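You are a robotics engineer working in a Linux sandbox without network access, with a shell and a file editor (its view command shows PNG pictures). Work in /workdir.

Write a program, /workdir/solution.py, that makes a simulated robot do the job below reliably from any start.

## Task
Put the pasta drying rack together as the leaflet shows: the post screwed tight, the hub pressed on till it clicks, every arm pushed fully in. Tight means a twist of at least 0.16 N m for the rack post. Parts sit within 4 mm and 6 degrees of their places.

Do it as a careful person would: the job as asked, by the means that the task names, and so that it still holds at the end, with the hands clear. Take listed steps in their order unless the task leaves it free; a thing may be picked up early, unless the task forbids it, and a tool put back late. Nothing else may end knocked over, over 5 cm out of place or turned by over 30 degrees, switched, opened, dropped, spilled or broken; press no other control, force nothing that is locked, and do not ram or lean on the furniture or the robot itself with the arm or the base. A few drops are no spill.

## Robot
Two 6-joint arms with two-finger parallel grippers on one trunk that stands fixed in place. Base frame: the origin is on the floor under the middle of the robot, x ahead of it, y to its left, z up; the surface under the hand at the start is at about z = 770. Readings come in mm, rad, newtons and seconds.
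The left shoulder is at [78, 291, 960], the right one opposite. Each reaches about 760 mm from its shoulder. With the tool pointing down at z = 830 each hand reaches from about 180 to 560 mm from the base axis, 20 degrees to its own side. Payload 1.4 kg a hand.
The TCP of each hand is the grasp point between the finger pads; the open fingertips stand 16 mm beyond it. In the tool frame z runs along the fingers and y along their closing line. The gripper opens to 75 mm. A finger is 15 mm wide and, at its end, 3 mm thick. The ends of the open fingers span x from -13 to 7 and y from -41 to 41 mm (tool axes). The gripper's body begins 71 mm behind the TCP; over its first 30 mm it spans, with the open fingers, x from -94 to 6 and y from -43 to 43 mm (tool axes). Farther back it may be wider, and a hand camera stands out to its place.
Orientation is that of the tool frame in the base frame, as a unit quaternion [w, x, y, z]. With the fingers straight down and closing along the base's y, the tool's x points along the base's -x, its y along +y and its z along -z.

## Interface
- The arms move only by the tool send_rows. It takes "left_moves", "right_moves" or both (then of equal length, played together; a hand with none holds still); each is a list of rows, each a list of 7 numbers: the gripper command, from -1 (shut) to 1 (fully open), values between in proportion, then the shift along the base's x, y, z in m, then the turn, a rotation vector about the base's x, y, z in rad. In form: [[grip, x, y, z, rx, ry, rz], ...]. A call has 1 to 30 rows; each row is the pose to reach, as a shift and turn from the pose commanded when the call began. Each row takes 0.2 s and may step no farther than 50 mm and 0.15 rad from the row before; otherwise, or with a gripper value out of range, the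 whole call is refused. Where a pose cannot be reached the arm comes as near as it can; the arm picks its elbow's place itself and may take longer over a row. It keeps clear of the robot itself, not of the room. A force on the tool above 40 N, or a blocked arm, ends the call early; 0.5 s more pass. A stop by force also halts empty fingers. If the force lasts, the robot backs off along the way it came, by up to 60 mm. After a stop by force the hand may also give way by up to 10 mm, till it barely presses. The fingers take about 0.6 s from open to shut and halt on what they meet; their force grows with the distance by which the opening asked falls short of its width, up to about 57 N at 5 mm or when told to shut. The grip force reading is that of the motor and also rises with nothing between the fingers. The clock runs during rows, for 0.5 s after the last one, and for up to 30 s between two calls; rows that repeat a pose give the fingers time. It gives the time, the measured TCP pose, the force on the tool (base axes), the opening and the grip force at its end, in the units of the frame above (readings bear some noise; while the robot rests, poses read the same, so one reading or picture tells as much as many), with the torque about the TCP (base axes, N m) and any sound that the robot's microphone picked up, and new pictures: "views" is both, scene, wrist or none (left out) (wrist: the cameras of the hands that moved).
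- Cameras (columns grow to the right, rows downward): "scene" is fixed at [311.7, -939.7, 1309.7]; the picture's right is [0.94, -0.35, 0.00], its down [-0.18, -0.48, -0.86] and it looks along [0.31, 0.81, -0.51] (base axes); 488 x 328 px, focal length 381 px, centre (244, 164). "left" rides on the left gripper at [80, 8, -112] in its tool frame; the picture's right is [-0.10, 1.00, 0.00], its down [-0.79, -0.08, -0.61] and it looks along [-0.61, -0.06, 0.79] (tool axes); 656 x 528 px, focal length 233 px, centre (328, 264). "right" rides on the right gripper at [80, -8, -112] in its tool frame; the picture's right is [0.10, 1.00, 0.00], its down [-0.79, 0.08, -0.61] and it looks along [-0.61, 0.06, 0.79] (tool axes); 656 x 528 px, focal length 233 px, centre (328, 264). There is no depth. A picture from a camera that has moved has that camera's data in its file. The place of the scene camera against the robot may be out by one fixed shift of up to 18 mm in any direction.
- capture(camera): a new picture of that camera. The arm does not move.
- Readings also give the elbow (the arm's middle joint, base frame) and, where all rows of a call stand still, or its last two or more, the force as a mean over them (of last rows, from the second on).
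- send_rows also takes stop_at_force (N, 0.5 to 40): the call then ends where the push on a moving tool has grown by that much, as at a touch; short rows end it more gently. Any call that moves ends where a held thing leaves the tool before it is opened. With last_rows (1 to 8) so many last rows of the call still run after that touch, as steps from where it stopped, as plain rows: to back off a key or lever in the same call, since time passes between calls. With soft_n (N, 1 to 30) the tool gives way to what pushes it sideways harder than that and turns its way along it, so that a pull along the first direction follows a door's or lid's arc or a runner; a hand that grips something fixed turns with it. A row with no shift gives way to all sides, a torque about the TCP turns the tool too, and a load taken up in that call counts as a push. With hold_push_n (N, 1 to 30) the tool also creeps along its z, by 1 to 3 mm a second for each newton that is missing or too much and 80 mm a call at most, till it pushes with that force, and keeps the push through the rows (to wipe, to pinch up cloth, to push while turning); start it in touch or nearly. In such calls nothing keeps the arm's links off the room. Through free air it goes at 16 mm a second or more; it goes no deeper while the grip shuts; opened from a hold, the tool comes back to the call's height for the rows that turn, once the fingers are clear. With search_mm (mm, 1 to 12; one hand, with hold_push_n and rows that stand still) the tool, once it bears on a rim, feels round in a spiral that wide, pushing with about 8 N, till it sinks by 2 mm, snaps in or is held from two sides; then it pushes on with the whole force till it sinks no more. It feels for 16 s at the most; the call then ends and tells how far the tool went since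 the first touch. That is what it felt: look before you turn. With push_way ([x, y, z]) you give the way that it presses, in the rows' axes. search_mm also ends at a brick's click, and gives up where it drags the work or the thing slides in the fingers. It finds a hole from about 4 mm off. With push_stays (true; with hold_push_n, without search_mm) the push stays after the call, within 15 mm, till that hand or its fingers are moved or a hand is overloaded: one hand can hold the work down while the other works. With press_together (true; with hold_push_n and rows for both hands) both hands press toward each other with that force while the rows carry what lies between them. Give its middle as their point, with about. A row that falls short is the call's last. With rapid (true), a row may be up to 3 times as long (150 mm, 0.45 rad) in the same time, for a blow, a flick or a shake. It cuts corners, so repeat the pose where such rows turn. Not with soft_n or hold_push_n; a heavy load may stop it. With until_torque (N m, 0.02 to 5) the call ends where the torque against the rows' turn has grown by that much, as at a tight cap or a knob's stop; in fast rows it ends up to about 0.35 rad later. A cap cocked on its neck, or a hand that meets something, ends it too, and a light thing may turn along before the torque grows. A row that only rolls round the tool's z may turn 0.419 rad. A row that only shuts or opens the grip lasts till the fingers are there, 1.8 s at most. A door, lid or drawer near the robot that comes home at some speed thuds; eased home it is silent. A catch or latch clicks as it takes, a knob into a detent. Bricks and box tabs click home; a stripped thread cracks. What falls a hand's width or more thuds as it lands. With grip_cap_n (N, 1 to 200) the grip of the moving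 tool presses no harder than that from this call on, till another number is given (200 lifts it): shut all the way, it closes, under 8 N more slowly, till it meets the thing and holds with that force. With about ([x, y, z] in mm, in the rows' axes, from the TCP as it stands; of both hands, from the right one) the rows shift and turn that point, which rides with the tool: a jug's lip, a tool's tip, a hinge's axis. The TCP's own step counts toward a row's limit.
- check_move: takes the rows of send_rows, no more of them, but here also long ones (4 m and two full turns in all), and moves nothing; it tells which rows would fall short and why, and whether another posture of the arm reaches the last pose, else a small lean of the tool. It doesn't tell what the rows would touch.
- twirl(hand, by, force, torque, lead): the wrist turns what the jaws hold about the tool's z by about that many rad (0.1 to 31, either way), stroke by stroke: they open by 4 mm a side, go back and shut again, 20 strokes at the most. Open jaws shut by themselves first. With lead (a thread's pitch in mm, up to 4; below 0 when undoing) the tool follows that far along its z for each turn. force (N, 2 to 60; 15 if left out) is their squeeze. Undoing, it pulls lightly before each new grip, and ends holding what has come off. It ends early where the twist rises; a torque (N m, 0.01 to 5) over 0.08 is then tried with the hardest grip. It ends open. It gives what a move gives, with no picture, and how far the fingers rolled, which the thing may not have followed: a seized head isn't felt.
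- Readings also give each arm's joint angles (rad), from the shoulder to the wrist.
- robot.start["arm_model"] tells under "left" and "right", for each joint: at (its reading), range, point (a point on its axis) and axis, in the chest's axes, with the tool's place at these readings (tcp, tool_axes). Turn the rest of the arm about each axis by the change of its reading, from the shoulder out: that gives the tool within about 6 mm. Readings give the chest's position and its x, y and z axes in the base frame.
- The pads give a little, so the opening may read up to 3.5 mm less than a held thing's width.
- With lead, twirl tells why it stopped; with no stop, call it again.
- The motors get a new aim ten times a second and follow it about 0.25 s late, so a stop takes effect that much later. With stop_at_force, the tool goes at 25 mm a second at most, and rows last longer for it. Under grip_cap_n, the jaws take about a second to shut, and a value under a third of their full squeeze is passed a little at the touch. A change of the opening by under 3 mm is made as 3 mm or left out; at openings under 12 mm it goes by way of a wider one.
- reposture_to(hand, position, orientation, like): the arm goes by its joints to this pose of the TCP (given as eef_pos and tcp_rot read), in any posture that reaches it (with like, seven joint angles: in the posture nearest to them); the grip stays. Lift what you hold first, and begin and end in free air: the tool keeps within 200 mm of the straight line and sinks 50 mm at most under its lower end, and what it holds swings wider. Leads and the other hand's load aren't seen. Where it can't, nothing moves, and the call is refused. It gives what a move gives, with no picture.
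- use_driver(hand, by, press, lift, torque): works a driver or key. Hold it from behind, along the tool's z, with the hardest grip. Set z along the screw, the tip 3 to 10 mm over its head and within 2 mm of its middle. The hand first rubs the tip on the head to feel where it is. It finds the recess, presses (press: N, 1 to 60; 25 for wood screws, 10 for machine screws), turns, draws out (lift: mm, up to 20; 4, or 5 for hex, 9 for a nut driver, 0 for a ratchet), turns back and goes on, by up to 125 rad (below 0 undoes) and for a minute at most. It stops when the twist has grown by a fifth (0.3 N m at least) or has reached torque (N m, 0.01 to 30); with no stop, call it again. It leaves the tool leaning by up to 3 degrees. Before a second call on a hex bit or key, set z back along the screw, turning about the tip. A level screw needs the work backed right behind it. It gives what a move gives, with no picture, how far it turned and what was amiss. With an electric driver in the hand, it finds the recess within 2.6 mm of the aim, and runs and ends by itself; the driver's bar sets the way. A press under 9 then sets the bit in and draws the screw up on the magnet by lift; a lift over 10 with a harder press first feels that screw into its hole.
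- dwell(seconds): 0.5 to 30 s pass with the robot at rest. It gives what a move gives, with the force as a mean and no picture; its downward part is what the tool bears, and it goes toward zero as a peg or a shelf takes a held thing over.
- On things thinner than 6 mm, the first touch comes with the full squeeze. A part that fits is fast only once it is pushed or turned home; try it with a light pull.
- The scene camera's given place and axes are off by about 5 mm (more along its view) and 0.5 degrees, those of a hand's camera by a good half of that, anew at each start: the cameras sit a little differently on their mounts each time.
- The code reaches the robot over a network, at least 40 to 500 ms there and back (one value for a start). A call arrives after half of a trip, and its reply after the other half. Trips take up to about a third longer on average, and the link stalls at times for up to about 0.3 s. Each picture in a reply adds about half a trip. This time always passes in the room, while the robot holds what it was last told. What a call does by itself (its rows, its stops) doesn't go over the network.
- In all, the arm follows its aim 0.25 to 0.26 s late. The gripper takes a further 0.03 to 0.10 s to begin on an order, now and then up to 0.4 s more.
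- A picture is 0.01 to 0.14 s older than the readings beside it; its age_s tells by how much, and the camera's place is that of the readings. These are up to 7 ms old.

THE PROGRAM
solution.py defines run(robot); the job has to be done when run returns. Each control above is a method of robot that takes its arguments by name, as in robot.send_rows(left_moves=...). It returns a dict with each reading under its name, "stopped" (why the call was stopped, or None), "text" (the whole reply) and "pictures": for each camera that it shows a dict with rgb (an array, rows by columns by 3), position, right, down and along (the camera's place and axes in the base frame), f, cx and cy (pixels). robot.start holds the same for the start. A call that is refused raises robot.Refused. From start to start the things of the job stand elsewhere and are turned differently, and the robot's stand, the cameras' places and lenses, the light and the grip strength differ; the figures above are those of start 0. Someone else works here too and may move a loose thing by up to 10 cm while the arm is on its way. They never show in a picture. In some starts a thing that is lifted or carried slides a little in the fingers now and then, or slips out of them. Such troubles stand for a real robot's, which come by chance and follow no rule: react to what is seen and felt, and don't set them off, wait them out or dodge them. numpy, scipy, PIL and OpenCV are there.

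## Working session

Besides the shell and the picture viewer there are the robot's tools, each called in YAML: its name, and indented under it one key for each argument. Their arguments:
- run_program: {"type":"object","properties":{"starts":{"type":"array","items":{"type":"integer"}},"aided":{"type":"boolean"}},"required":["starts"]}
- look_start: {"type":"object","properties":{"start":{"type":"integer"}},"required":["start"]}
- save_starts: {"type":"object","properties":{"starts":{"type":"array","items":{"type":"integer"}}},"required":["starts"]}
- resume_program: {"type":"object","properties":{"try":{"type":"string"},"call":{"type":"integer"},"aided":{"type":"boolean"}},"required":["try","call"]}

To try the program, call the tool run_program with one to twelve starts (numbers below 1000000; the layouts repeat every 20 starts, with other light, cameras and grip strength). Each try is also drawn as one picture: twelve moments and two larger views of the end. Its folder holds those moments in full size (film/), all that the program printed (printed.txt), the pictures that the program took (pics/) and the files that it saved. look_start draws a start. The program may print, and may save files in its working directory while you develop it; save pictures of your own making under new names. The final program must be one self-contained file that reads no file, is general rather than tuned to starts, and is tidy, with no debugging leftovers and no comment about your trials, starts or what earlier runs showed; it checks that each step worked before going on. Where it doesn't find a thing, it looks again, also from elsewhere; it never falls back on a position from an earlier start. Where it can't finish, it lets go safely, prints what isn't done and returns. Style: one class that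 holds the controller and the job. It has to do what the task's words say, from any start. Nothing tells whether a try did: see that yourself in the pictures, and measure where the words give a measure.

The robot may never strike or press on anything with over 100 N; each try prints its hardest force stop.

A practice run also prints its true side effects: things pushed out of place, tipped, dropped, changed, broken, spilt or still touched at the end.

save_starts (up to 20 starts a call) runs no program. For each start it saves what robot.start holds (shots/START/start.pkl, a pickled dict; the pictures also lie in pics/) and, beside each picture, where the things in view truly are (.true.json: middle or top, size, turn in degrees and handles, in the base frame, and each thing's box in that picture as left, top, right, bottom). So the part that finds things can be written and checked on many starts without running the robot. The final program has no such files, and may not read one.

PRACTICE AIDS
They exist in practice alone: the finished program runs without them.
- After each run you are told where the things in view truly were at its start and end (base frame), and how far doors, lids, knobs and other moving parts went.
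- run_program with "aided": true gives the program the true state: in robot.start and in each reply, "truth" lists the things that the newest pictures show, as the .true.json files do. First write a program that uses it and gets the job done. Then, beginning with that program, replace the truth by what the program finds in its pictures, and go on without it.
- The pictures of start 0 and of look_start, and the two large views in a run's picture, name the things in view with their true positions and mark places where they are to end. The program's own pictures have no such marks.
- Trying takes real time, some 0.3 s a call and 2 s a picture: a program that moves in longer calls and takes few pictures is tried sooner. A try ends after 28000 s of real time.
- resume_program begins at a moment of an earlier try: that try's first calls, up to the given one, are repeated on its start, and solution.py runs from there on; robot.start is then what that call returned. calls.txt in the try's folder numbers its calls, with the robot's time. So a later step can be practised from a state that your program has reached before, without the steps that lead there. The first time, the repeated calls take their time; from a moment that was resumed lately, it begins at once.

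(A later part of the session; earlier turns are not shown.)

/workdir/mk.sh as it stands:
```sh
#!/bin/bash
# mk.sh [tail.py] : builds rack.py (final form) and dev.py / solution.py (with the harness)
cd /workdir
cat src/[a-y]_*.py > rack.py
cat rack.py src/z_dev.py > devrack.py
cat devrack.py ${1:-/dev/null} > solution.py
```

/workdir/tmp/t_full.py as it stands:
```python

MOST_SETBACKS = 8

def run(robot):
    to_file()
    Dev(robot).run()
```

```bash
cd /workdir && sed -n 1,330p src/g_job.py
```

```text
    # ------------------------------------------------------------ picking up and joining

    def close_on(self, hand, width):
        self.set_opening(hand, 0.0)
        if abs(self.gap(hand) - width) > 3.5:
            raise RuntimeError(f"the {hand.name} fingers stand {self.gap(hand):.1f} mm apart instead of {width:.1f}")

    def grasp(self, hand, part, grip):
        """Closes the hand on the part; the grip is the tool's pose in the part."""
        def above(height):
            return shifted(self.pose(part) @ grip, Z * height)

        self.set_opening(hand, part.kind.opening)
        self.travel(hand, above(42))
        self.confirm([hand], [(part, part.kind.loose)], WIDE, [part])
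        if part is self.post and self.rethink(self.shoot(hand), part, [END_FOR_END], part.kind.loose, WIDE):
            raise RuntimeError("the post lies the other way round")
        self.land_within(hand, above(14), -Z, (4, 4))
        self.confirm([hand], [(part, part.kind.loose / 3)], NEAR, [part])
        self.land_within(hand, above(0), -Z, (3, 3))
        self.close_on(hand, part.kind.width)
        self.attach(part, hand)

    def fetch(self, hand, part, grip):
        part.seat, part.troubles, part.misses = None, 0, part.misses + 1
        self.grasp(hand, part, grip)
        self.move(hand, shifted(self.tool(hand), Z * 40))
        self.confirm([hand], [(part, part.kind.slip)], WIDE, [part])

    def free_room(self, part):
        """How far each cell of the plan is from the board's edge and from all that lies on it but the part."""
        free = cv2.dilate(self.board.area, np.ones((9, 9), np.uint8))
        loose = [self.balls(other) for other in self.known() if other.parent is self.board and other is not part]
        for ball in np.vstack(loose + self.board.cradles):
            cv2.circle(free, cells_of(ball[:3]).round().astype(int).tolist(), int(ball[3] / CELL) + 1, 0, -1)
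        return cv2.distanceTransform(free, cv2.DIST_L2, 5) * CELL

    def resting_places(self, hand, part):
        """Poses in which the part would lie clear of all else, the handiest to take it from first."""
        kind, free, places, options = part.kind, self.free_room(part), PLAN[::6, ::6].reshape(-1, 3), []
        radius, away = kind.beads[0, 3], (places - hand.base).T
        for yaw in np.arange(0, 360, 15) * DEG:
            under = carry(lying(kind, ZERO, yaw, radius), kind.beads[:, :3])
            room = sample(free, cells_of(places[:, None] + under)).min(axis=1) - radius
            cost = np.abs(np.hypot(*away[:2]) - HANDY) + 80 * np.abs(wrap(yaw - bearing(away), kind.period)) + 6 * np.maximum(30 - room, 0)
            options += [(cost[k], places[k], yaw) for k in np.flatnonzero(room > 8)]
        return [lying(kind, place + Z * self.level(), yaw, radius) for _, place, yaw in sorted(options, key=lambda option: option[0])]

    def put_down(self, hand):
        """Lays the held part on the handiest free spot of the board that this grip allows."""
        part, room = self.held(hand), self.clearance(hand)
        for pose in self.resting_places(hand, part):
            goal = pose @ inverse(part.local)
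            goal = shifted(goal, Z * max(0.0, self.level() - carry(goal, fingertips(part.kind.opening))[:, 2].min()))
            if goal[2, 2] < 0.1 and room(shifted(goal, Z * 10)) > 5 and self.can_reach(hand, goal, shifted(goal, Z * 40)):
                self.travel(hand, shifted(goal, Z * 40))
                self.land_within(hand, goal, -Z, (15, 3))
                self.set_opening(hand, part.kind.opening)
                self.attach(part, self.board)
                self.move(hand, shifted(self.tool(hand), Z * 45))
                return
        raise RuntimeError(f"there is no place to lay the {part.name} down")

    def mouth(self, seat):
        return self.pose(self.owner(seat)) @ seat.mouth

    def owner(self, seat):
        return self.foot if seat is STUD else self.post if seat is TENON else self.hub

    def depth(self, part):
        return -carry(inverse(self.mouth(part.seat)), self.pose(part)[:3, 3])[2]

    def presenting(self, hand, local, mouth, height):
        """The tool's pose that puts a part, held in that way, on the mouth's axis and so far before it."""
        axes = tool_frame(ZERO, bearing(mouth[:3, 3] - hand.base), 45 * DEG)[:3, :3]
        axes = turn_onto(axes @ local[:3, 2], mouth[:3, 2]) @ axes
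        return frame(carry(mouth, Z * height) - axes @ local[:3, 3], axes)

    def can_take(self, hand, part, grip):
        tool = self.pose(part) @ grip
        room = self.clearance(hand, [part, self.other(hand)], part.kind.opening, self.floor(tool[:3, 3]))
        return room(tool) > 0 and self.can_reach(hand, tool) and self.solve(hand, shifted(tool, Z * 40))[1] < 1.5

    def can_bring(self, hand, part, grip):
        """Whether the hand, with that grip, reaches the part's seat; a hole is turned toward the hand for it."""
        if part in self.arms:
            mouth = frame(self.pose(self.hub)[:3, 3], turn(Z * self.toward(hand))) @ HOLES[0].mouth
        else:
            mouth = self.mouth(STUD if part is self.post else TENON)
        return self.can_reach(hand, *[self.presenting(hand, inverse(grip), mouth, height) for height in (30, -15)])

    def rod_grip(self, part, distance, pitch, sense, roll=0):
        """A grip so far from a lying rod's origin, heading along its z (sense 1) or against it, with the fingertips just clear."""
        rolled = frame(ZERO, turn(Z * roll * DEG))
        grip = rolled @ inverse(rod_frame(ZERO, 0.0)) @ tool_frame(X * distance, 0.0 if sense > 0 else np.pi, pitch * DEG)
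        tool = self.pose(part) @ grip
        lift = (self.floor(tool[:3, 3]) + 1 - carry(tool, fingertips(part.kind.opening))[:, 2].min()) / np.cos(roll * DEG)
        return shifted(grip, -rolled[:3, 0] * np.clip(lift, 4.0 * (part in self.arms or tool[2, 3] > self.level() + 27), 12.0))

    def knob_grip(self, hand, pitch, outward):
        return inverse(self.pose(self.hub)) @ self.facing(hand, carry(self.pose(self.hub), Z * KNOB_GRIP), (0, 0, pitch), outward)

    def working_grips(self, hand, part):
        """The grips with which the part is put into its seat, the best first. An arm's nose is its end farther from the hand."""
        if part is self.hub:
            return [self.knob_grip(hand, pitch, outward) for pitch in (56, 48, 40, 30) for outward in (0, -20, 20)]
        if part is self.post:
            return [self.rod_grip(part, distance, pitch, 1) for distance, pitch in POST_GRIPS]
        if self.pose(part)[:2, 2] @ (self.middle(part) - hand.base)[:2] > 0:
            part.local = part.local @ frame(Z * ARM_LENGTH, turn(X * np.pi))
        return [self.rod_grip(part, distance, pitch, -1) for distance in (ARM_GRIP, 82, 112) for pitch in (45, 52, 38)]

    def any_grips(self, hand, part):
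        if part is self.hub:
            return [self.knob_grip(hand, pitch, outward) for outward in (0, -30, 30, -60, 60) for pitch in (56, 75, 40, 25)]
        return [self.rod_grip(part, part.kind.middle[2] * share, pitch, sense, roll) for roll in (0, -15, 15, -25, 25)
                for pitch in (90, 70, 50, 30) for share in (1, 0.65, 1.35, 0.3, 1.7) for sense in (1, -1)]

    def find_grip(self, parts, working):
        """The first of the loose parts that a hand can take, with that hand and a grip; a new grip each time it is asked for."""
        for rank, part in product((0, 1), parts):
            hand = self.by_distance(self.middle(part) if part in self.arms or not working else self.centre())[rank]
            grips = (grip for grip in (self.working_grips if working else self.any_grips)(hand, part)
                     if self.can_take(hand, part, grip) and (not working or self.can_bring(hand, part, grip)))
            grips = list(islice(grips, part.misses + 1))
            if grips:
                return hand, part, grips[part.misses % len(grips)]
        return None

    def choose(self, parts):
        """A hand, one of the loose parts and a working grip. If none lies well for that, one is laid down anew."""
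        for _ in range(3):
            choice = self.find_grip(parts, True)
            if choice:
                return choice
            choice = self.find_grip(parts, False)
            if not choice:
                break
            for hand in self.hands:
                self.retire(hand)
            self.fetch(*choice)
            self.put_down(choice[0])
            choice[1].misses = 0
        for part in parts:
            part.lost = True
        raise RuntimeError(f"no hand can take the {parts[0].name} as it lies")

    def observe(self, hand, target, stances):
        """Brings a free hand to where its camera sees the target."""
        pose = self.viewpoint(hand, target, stances)
        if pose is None:
            raise RuntimeError(f"the {hand.name} hand finds no place to look from")
        self.travel(hand, pose)

    def look_at_joint(self, part, share, widths=NEAR):
        """The (part, doubt) pairs and the other terms of a look with both cameras at a part near its seat."""
        return self.hands, [(part, share * part.kind.slip), (self.foot, share * doubt(5, 5, 0, 0, 0, 3))], widths, self.rack() + [part]

    def push(self, hand, forces):
        """Pushes the held part into its seat with each force in turn, and yields its depth after each.

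        A hand that holds the rack pushes back, so that the rack doesn't tip.
        """
        part, holder = self.held(hand), self.other(hand)
        mouth, rest = self.mouth(part.seat), self.joints(holder)
        for force in forces:
            joints = self.reach(hand, self.presenting(hand, part.local, mouth, -3 - min(self.depth(part), part.seat.depth)))
            lead = self.give(hand, joints, -force * mouth[:3, 2], point=part.local[:3, 3])
            tracks = [(hand, [self.neutral(hand, joints) + hand.landing.fix + lead] * 2)]
            if holder.hold:
                tracks.append((holder, [rest + self.give(holder, rest, 0.8 * force * mouth[:3, 2])] * 2))
            pushing = self.play(*tracks, may_stop=True)
            self.check_grip(hand)
            yield self.depth(part) - pushing * part.kind.spring * force
            if not pushing:
                return

    def check_grip(self, hand):
        if self.is_empty(hand):
            raise RuntimeError(f"the {self.held(hand).name} has left the fingers")

    def is_empty(self, hand):
        return self.gap(hand) < self.held(hand).kind.width - 4

    def ease(self, hand):
        self.relax(*[one for one in self.hands if one is hand or one.hold])

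    def enter(self, hand, seat, stances=()):
        """Lines the held part up with the seat and starts it in."""
        part = self.held(hand)
        part.seat = seat

        def before(height, aside=ZERO):
            return self.presenting(hand, part.local, self.mouth(seat) @ frame(aside), height)

        for first in (True, False, False):
            if first or length(before(30)[:3, 3] - self.tool(hand)[:3, 3]) > 20:
                self.travel(hand, before(30))
                if stances and first:
                    self.observe(self.other(hand), self.mouth(seat)[:3, 3], stances)
                self.confirm(*self.look_at_joint(part, 1.0, WIDE))
            if self.is_in_seat(part):
                return
        self.land(hand, before(16), -self.mouth(seat)[:3, 2])
        for aside in [ZERO] * 3 + [1.2 * heading(angle * DEG) for angle in (0, 180, 90, 270)]:
            way = -self.mouth(seat)[:3, 2]
            self.land(hand, before(5, aside), way)
            planned = self.tool(hand, self.reach(hand, before(5)))
            self.confirm(*self.look_at_joint(part, 0.4))
            if length(before(5)[:3, 3] - planned[:3, 3]) > 4:
                continue
            self.land(hand, before(1, aside), way, beyond=3.5)
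            if any(depth > 3.5 for depth in self.push(hand, part.kind.entry)):
                return
            self.ease(hand)
            self.move(hand, before(10))
        raise RuntimeError(f"the {part.name} does not go into its seat")

    def release(self, hand):
        """Leaves the held part in its seat, and draws the hand back."""
        part = self.held(hand)
        self.ease(hand)
        self.attach(part, self.owner(part.seat))
        self.set_opening(hand, part.kind.opening + 10)
        self.withdraw(hand, 55)

    # ------------------------------------------------------------ turning the rack

    def centre(self):
        return self.pose(self.foot)[:3, 3]

    def around(self, hold, yaw, shift=ZERO):
        return tool_frame(self.centre() + shift + Z * hold.height, yaw, hold.pitch)

    def span(self, hand, hold, shift=ZERO):
        """The yaws, in rising order, at which the hand can hold the rack."""
        room, middle, yaws = self.clearance(hand, [self.foot, self.post, self.hub]), bearing(self.centre() - hand.base), []
        for angles in (range(0, 75, 5), range(-5, -75, -5)):
            for yaw in middle + np.array(angles) * DEG:
                pose = self.around(hold, yaw, shift)
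                if room(pose) < 5 or not self.can_reach(hand, pose, spare=0.25):
                    break
                yaws.append(yaw)
        if len(yaws) < 3:
            raise RuntimeError(f"the {hand.name} hand has no room to turn the rack")
        return sorted(yaws)

    def swing(self, hand, start, yaw, shift=ZERO, **wrench):
        """Swings the tool from a pose round the post till it is at the yaw, and shifts it on the way."""
        angle, arm = wrap(yaw - yaw_of(start)), (start[:3, 3] - self.centre()) * [1, 1, 0]
        arm = arm - start[:3, 1] * (arm @ start[:3, 1])
        shares = np.linspace(0, 1, int(abs(angle) / (7.4 * DEG)) + 2)[1:]
        poses = [nudged(start, np.r_[turn(Z * angle * share) @ arm - arm + shift * share, Z * angle * share]) for share in shares]
        self.move(hand, *poses, pace=60, **wrench)

    def see_rack(self, hands):
        self.confirm(hands, [(self.foot, doubt(4, 4, 0, 0, 0, 5 * self.hub.fast))], WIDE, self.rack())

    def take_hold(self, hand, hold, yaw):
        """Closes the hand on the rack at that yaw."""
        self.set_opening(hand, 62.0)
        if not hand.hold:
            entries = [self.around(hold, one) for one in sorted(self.span(hand, hold), key=lambda one: abs(one - yaw))]
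            entries = [shifted(pose, -50 * pose[:3, 2]) for pose in entries]
            self.travel(hand, next((pose for pose in entries if self.can_reach(hand, pose)), entries[0]))
            self.see_rack([hand])
            self.move(hand, self.around(hold, yaw_of(self.tool(hand))), pace=15)
        hand.hold, hand.landing = hold, None
        self.swing(hand, self.around(hold, yaw_of(self.tool(hand))), yaw)
        self.see_rack([hand])
        self.land_within(hand, self.around(hold, yaw), self.tool(hand)[:3, 2], hold.tolerance)
        self.close_on(hand, hold.width)

    def stroke(self, hand, yaw, shift):
        """Turns the post clockwise till the hand is at the yaw, leading it aside by the shift, and returns the twist that it met.

        Once the post is tight the foot turns along, and while it does, it slides freely.
        """
        hold, before = hand.hold, self.tool(hand)
        wrench = dict(force=Z * hold.lift + shift / 25, torque=-Z * FOOT_TORQUE) if self.post.fast else dict(force=-Z * 1.5)
        self.swing(hand, before, yaw, shift, **wrench)
        twist = -self.twist(hand)
        self.relax(hand)
        if self.post.fast or twist > TIGHT:
            after = self.tool(hand)
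            self.foot.local = nudged(self.foot.local, np.r_[after[:2, 3] - before[:2, 3], ZERO, wrap(yaw_of(after) - yaw_of(before))])
        return twist

    def let_go(self, hand):
        if hand.hold:
            self.set_opening(hand, 70.0)
            hand.hold = None
            self.withdraw(hand, 55)

    def retire(self, hand):
        self.let_go(hand)
        self.park(hand)

    def place_for_rack(self, cost):
        """The cheapest place to which the foot can slide without leaving the board or meeting anything."""
        room = self.free_room(self.foot)
        least = np.min([sample(room, cells_of(self.centre() + share * (PLAN - self.centre()))) for share in np.linspace(0.2, 1, 6)], axis=0)
        reaches = [np.linalg.norm(PLAN[..., :2] - hand.base[:2], axis=2) for hand in self.hands]
        total = cost(*reaches) + 5 * np.maximum(FOOT_RADIUS + 8 - least, 0)
        return PLAN[np.unravel_index(total.argmin(), total.shape)] + Z * self.level()

    def walk(self, goal):
        """Moves the rack by turning it with the hand's middle led toward the goal, stroke by stroke."""
        hand = self.by_distance((self.centre() + goal) / 2)[0]
        for _ in range(8):
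            way = goal - self.centre()
            if length(way) < 16:
                break
            self.retire(self.other(hand))
            shift = way / np.ceil(length(way) / 65)
            self.take_hold(hand, POST_HOLD, self.span(hand, POST_HOLD)[-1])
            self.stroke(hand, self.span(hand, POST_HOLD, shift)[2], shift)
        self.let_go(hand)

    # ------------------------------------------------------------ the steps of the leaflet

    def need(self, *parts):
        if any(part.lost for part in parts):
            raise RuntimeError(f"the {next(part for part in parts if part.lost).name} has not been found")

    def carrier(self, part):
        """The hand that holds the part; if none does yet, one fetches it."""
        if part.parent is self.board:
            hand, _, grip = self.choose([part])
            self.retire(self.other(hand))
```

```bash
cd /workdir && sed -n 331,620p src/g_job.py
```

```text
            self.fetch(hand, part, grip)
        return part.parent

    def stand_post(self):
        self.need(self.foot, self.post)
        hand = self.carrier(self.post)
        self.enter(hand, STUD, STUD_STANCES)
        self.ease(hand)
        self.confirm(*self.look_at_joint(self.post, 0.4))
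        if not self.is_in_seat(self.post):
            raise RuntimeError("the post has not gone onto the stud")
        self.post.parent, self.post.local = self.foot, STUD.mouth @ frame(-Z * THREAD_START)
        self.set_opening(hand, 34.0)
        hand.hold = POST_HOLD

    def screw_post(self):
        """The strokes lead the foot back from where it creeps. That feigns a twist, so the last ones go without."""
        self.need(self.foot)
        hand = self.by_distance(self.centre())[0]
        place = self.centre() + 10 * heading(bearing(hand.base - self.centre()))
        self.retire(self.other(hand))
        for _ in range(24):
            yaws = self.span(hand, POST_HOLD)
            self.take_hold(hand, POST_HOLD, yaws[-1])
            nearly_down = self.depth(self.post) > STUD.depth - 1
            twist = self.stroke(hand, yaws[1], ZERO if nearly_down else np.clip(place - self.centre(), -10, 10))
            self.post.local = frame(Z * max(POST_SEAT, self.post.local[2, 3] - 0.4))
            if nearly_down and twist > TIGHT:
                break
        else:
            raise RuntimeError("the post does not tighten")
        self.set_opening(hand, 62.0)
        self.swing(hand, self.tool(hand), yaws[-1])
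        self.observe(self.other(hand), self.mouth(STUD)[:3, 3], STUD_STANCES)
        self.confirm([self.other(hand)], [(self.foot, doubt(5, 5)), (self.post, doubt(z=2))], WIDE)
        if self.depth(self.post) < STUD.depth - 1.5:
            raise RuntimeError("the post is not yet down on the foot")
        self.post.local, self.post.fast = frame(Z * POST_SEAT), True

    def bring_rack_near(self):
        """The hub takes a firm push, which an arm can give only near its shoulder."""
        self.need(self.foot)
        goal = self.place_for_rack(lambda *reaches: np.abs(np.minimum(*reaches) - PRESS_REACH) + 0.3 * np.maximum(*reaches))
        self.walk(goal)
        self.press_place = goal

    def seat_hub(self):
        self.need(self.foot, self.hub)
        hand = self.carrier(self.hub)
        self.enter(hand, TENON, TENON_STANCES)
        self.press_hub(hand)

    def press_hub(self, hand):
        self.heard = ""
        for _ in self.push(hand, np.arange(6, 33, 2)):
            if self.heard:
                break
        self.release(hand)
        self.hub.local = frame(Z * self.hub.local[2, 3], turn(Z * bearing(self.hub.local[:3, 0])))
        self.confirm(self.hands, [(self.hub, doubt(0, 0, 2, 0, 0, 3)), (self.foot, doubt(3, 3))], WIDE, self.rack())
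        if not self.heard or self.depth(self.hub) < TENON.depth - 1.5:
            raise RuntimeError("the hub has not clicked home")
        self.hub.local[2, 3], self.hub.fast = POST_SHOULDER, True

    def press_hub_again(self):
        """Presses a hub that is on the tenon but not home, with the steepest grip that the hand has there."""
        self.need(self.foot)
        hand = self.by_distance(self.centre())[0]
        yaw = bearing(self.centre() - hand.base)
        holds = [Record(**{**vars(KNOB_HOLD), "pitch": pitch * DEG}) for pitch in range(66, 30, -3)]
        self.observe(self.other(hand), self.mouth(TENON)[:3, 3], TENON_STANCES)
        self.take_hold(hand, KNOB_HOLD, yaw)
        self.take_hold(hand, next((hold for hold in holds if self.can_reach(hand, self.around(hold, yaw))), KNOB_HOLD), yaw)
        hand.hold, hand.landing = None, Record(fix=np.zeros(6))
        self.attach(self.hub, hand)
        self.press_hub(hand)

    def place_rack(self):
        """Brings the rack to where both hands reach it well, and where its arms won't hang over the loose ones."""
        self.need(self.foot)
        lying = [self.middle(arm) for arm in self.arms if not arm.lost]
        nearest = np.min([np.linalg.norm(PLAN[..., :2] - place[:2], axis=2) for place in lying], axis=0, initial=1000)
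        goal = self.place_for_rack(lambda *reaches: np.maximum(*reaches) + 2 * np.maximum(WORK_REACH - np.minimum(*reaches), 0)
                                   + np.maximum(HUB_FLAT + ARM_LENGTH - ARM_DEPTH - nearest, 0))
        self.walk(goal)
        self.work_place = goal

    def toward(self, hand):
        """The direction from the rack in which the hand works at the hub."""
        return bearing(hand.base - self.centre()) - hand.side * OUTWARD

    def open_holes(self):
        """The holes that may be filled next: one cross is finished before the other is begun."""
        filled = [arm.seat for arm in self.arms if arm.parent is self.hub]
        free = [hole for hole in HOLES if hole not in filled]
        return [hole for hole in free if filled and hole.cross == filled[0].cross] or free

    def bring_hole(self, hand, holes):
        """Has the other hand turn the rack till one of the holes faces this hand, and keep hold of it."""
        def ahead(hole):
            return (bearing(self.mouth(hole)[:3, 2]) - self.toward(hand) + 15 * DEG) % (2 * np.pi) - 15 * DEG

        holder = self.other(hand)
        self.retire(hand)
        for _ in range(12):
            hole, yaws = min(holes, key=ahead), self.span(holder, KNOB_HOLD)
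            steady = np.clip(wrap(self.toward(holder) + np.pi), yaws[0], yaws[-1])
            if ahead(hole) > 9 * DEG:
                self.take_hold(holder, KNOB_HOLD, min(steady + ahead(hole), yaws[-1]))
                shift = np.clip(self.work_place - self.centre(), -12, 12)
                self.stroke(holder, max(yaw_of(self.tool(holder)) - ahead(hole), yaws[0]), shift)
                self.see_rack([holder])
            elif not holder.hold or holder.opening > 0 or abs(yaw_of(self.tool(holder)) - steady) > 12 * DEG:
                self.take_hold(holder, KNOB_HOLD, steady)
                self.relax(holder)
            elif not self.rethink(self.shoot(holder), self.foot, EIGHTHS, doubt(2, 2, 0, 0, 0, 2)):
                return hole
        raise RuntimeError("the rack does not turn as it should")

    def choose_arm(self):
        """The nearer to the rack an arm lies, the sooner it is taken, before fitted arms hang over it."""
        arms = [arm for arm in self.arms if arm.parent is self.board and not arm.lost]
        if not arms:
            raise RuntimeError("an arm has not been found")
        return self.choose(sorted(arms, key=lambda arm: level_distance(self.middle(arm), self.centre())
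                                  + 200 * bool(self.by_distance(self.middle(arm))[0].hold)))

    def fit_arm(self):
        self.need(self.foot)
        arm = next((arm for arm in self.arms if arm.parent in self.hands), None)
        hand, arm, grip = (arm.parent, arm, None) if arm else self.choose_arm()
        hole = self.bring_hole(hand, self.open_holes())
        if arm.parent is self.board:
            self.fetch(hand, arm, grip)
        self.enter(hand, hole)
        self.push_arm(hand)

    def push_arm(self, hand):
        arm, last = self.held(hand), 0.0
        for force, depth in zip(ARM_FORCES, self.push(hand, ARM_FORCES)):
            if force >= 11 and ARM_DEPTH - 3.3 < depth < last + 0.3:
                arm.pushes += 1
                break
            last = depth
        self.straighten(hand)
        self.release(hand)
        self.assume_straight(arm, min(self.depth(arm), ARM_DEPTH))
        self.confirm(self.hands, [(arm, doubt(0.3, 0.3, 2, 2, 1)), (self.foot, doubt(3, 3, 0, 0, 0, 2))], WIDE, self.rack())
        self.examine([arm])

    def assume_straight(self, arm, depth):
        arm.local = arm.seat.mouth @ frame(-Z * depth) @ DROOP

    def straighten(self, hand):
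        """Swings the held arm in its hole till it points straight out."""
        arm = self.held(hand)
        for _ in range(3):
            self.ease(hand)
            self.confirm(*self.look_at_joint(arm, 0.4))
            if self.skew(arm) < 1.2:
                return
            mouth = self.mouth(arm.seat)
            self.move(hand, self.presenting(hand, arm.local, mouth, -self.depth(arm)), force=-3 * mouth[:3, 2])

    def skew(self, arm):
        """How far the arm's middle lies to one side of its hole's axis."""
        return abs(carry(inverse(self.mouth(arm.seat)), self.middle(arm))[1])

    def examine(self, arms):
        """Checks with both cameras that the arms are straight and fully in.

        A picture may be a few mm out, so each push that has met the end of the hole earns some leeway.
        """
        moment = self.shoot(*self.hands)
        for arm in arms:
            self.assume_straight(arm, self.depth(arm))
            self.rethink(moment, arm, SKEWS, doubt(0, 0, 2, 1, 0.5))
            arm.fast = self.depth(arm) > ARM_DEPTH - 1 - 1.5 * arm.pushes and self.skew(arm) < 1.7 + 0.5 * arm.pushes
            if arm.fast:
                self.assume_straight(arm, ARM_DEPTH)
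        if not all(arm.fast for arm in arms):
            raise RuntimeError("an arm is not straight and fully in")

    def push_arm_again(self):
        self.need(self.foot)
        arm = next(arm for arm in self.arms if arm.parent is self.hub and not arm.fast)
        hand = min(self.hands, key=lambda hand: (bearing(self.mouth(arm.seat)[:3, 2]) - self.toward(hand) + 15 * DEG) % (2 * np.pi))
        self.bring_hole(hand, [arm.seat])
        self.grasp(hand, arm, self.rod_grip(arm, ARM_GRIP, 45, -1))
        self.push_arm(hand)

    def inspect(self):
        """Lets go of the finished rack and checks every arm once more with both cameras."""
        for hand in self.hands:
            self.let_go(hand)
        for hand in self.hands:
            self.observe(hand, self.mouth(TENON)[:3, 3], RACK_STANCES)
        self.see_rack(self.hands)
        self.examine(self.arms)
        self.inspected = True

    # ------------------------------------------------------------ the whole job

    def next_step(self):
        if self.board.area is None:
            return self.survey
        if not self.post.fast:
            return self.screw_post if self.post.parent is self.foot else self.stand_post
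        if self.press_place is None:
            return self.bring_rack_near
        if not self.hub.fast:
            return self.press_hub_again if self.hub.parent is self.post else self.seat_hub
        if self.work_place is None:
            return self.place_rack
        if any(arm.parent is self.hub and not arm.fast for arm in self.arms):
            return self.push_arm_again
        if not all(arm.fast for arm in self.arms):
            return self.fit_arm
        return None if self.inspected else self.inspect

    def recover(self, keep=True):
        """After a setback: takes both hands off the work, and looks for what has been lost."""
        for hand in self.hands:
            part = self.held(hand)
            if part and self.is_empty(hand):
                self.attach(part, self.board)
                part.lost = True
                self.set_opening(hand, part.kind.opening)
                self.withdraw(hand, 55)
            elif part and part.seat and self.is_in_seat(part):
                self.release(hand)
        for hand in sorted(self.hands, key=lambda hand: bool(hand.hold)):
            part = self.held(hand)
            if part:
                part.troubles += 1
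                if part.troubles > 2 or not keep:
                    self.put_down(hand)
            elif not hand.hold:
                self.set_opening(hand, max(hand.opening, self.gap(hand) + 20 * (hand.opening == 0), 38.0))
            self.retire(hand)
        if keep:
            for part in self.parts:
                if part.lost and part.seat:
                    self.look_in_seat(part)
            self.search(fallen=True)

    def look_in_seat(self, part):
        """A part that was lost on the way to its seat may have fallen into it."""
        seat, last = part.seat, part.local
        hand = self.by_distance(self.centre())[0]
        self.observe(hand, self.mouth(seat)[:3, 3], RACK_STANCES)
        self.see_rack([hand])
        self.attach(part, self.owner(seat))
        part.local = seat.mouth @ frame(-Z * 0.7 * seat.depth, turn(Z * bearing(seat.mouth[:3, :3].T @ part.local[:3, 0])))
        part.lost = False
        if self.look([hand], [(part, part.kind.slip)], WIDE, self.rack(), LIKELY) or not self.is_in_seat(part):
            part.parent, part.local, part.lost, part.seat = self.board, last, True, None
        self.park(hand)

    def is_in_seat(self, part):
        x, y, z = carry(inverse(self.mouth(part.seat)), self.pose(part)[:3, 3])
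        return np.hypot(x, y) < 6 and -30 < z < -3.5

    def run(self):
        setbacks, shaken = 0, False
        while self.next_step() and setbacks < MOST_SETBACKS:
            try:
                if shaken:
                    shaken = False
                    self.recover()
                self.next_step()()
            except (RuntimeError, self.robot.Refused) as trouble:
                print(f"Setback: {trouble}.")
                setbacks, shaken = setbacks + 1, True
        self.finish()

    def finish(self):
        """Leaves both hands empty and clear, and tells how far the job has come."""
        for _ in range(3):
            try:
                self.recover(keep=False)
                break
            except (RuntimeError, self.robot.Refused) as trouble:
                print(f"Setback while letting go: {trouble}.")
        undone = [part.name for part in self.parts[1:] if not part.fast]
        print("Not fitted: " + ", ".join(undone) + "." if undone else "The rack is put together.")
```

```bash
cd /workdir && ./mk.sh tmp/t_full.py && python3 mock.py | grep -v "^  \[" | tail -25; cp -r src tmp/src_043
```

```text
== survey call 0 t 0.0 rack None
level 779.0 offsets [array([0, 0, 0, 0, 0, 0]), array([0, 0, 0, 0, 0, 0])]
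f:638,-140,789 p:549,-327,800 h:510,32,799 a:520,-526,793 a:520,-481,793 a:520,-436,793 a:520,-391,793 a:520,109,793 a:520,154,793 a:520,199,793 a:520,244,793
== stand_post call 2 t 1.5 rack [638 -140 779]
== screw_post call 25 t 51.6 rack [638 -140 779]
== bring_rack_near call 102 t 248.9 rack [638 -140 779]
== seat_hub call 122 t 298.9 rack [489 -148 779]
== place_rack call 147 t 350.2 rack [489 -148 779]
== fit_arm call 166 t 397.7 rack [489 -52 779]
== fit_arm call 206 t 467.7 rack [489 -52 779]
== fit_arm call 250 t 543.9 rack [489 -52 779]
== fit_arm call 294 t 620.1 rack [489 -52 779]
== fit_arm call 338 t 696.3 rack [489 -52 779]
== fit_arm call 382 t 774.3 rack [489 -52 779]
== fit_arm call 428 t 855.6 rack [489 -52 779]
== fit_arm call 474 t 937.1 rack [489 -52 779]
== inspect call 520 t 1018.6 rack [489 -52 779]
The rack is put together.
sim 1036.8000000000031 pics 180 calls 528 cpu 19.438581228256226
```

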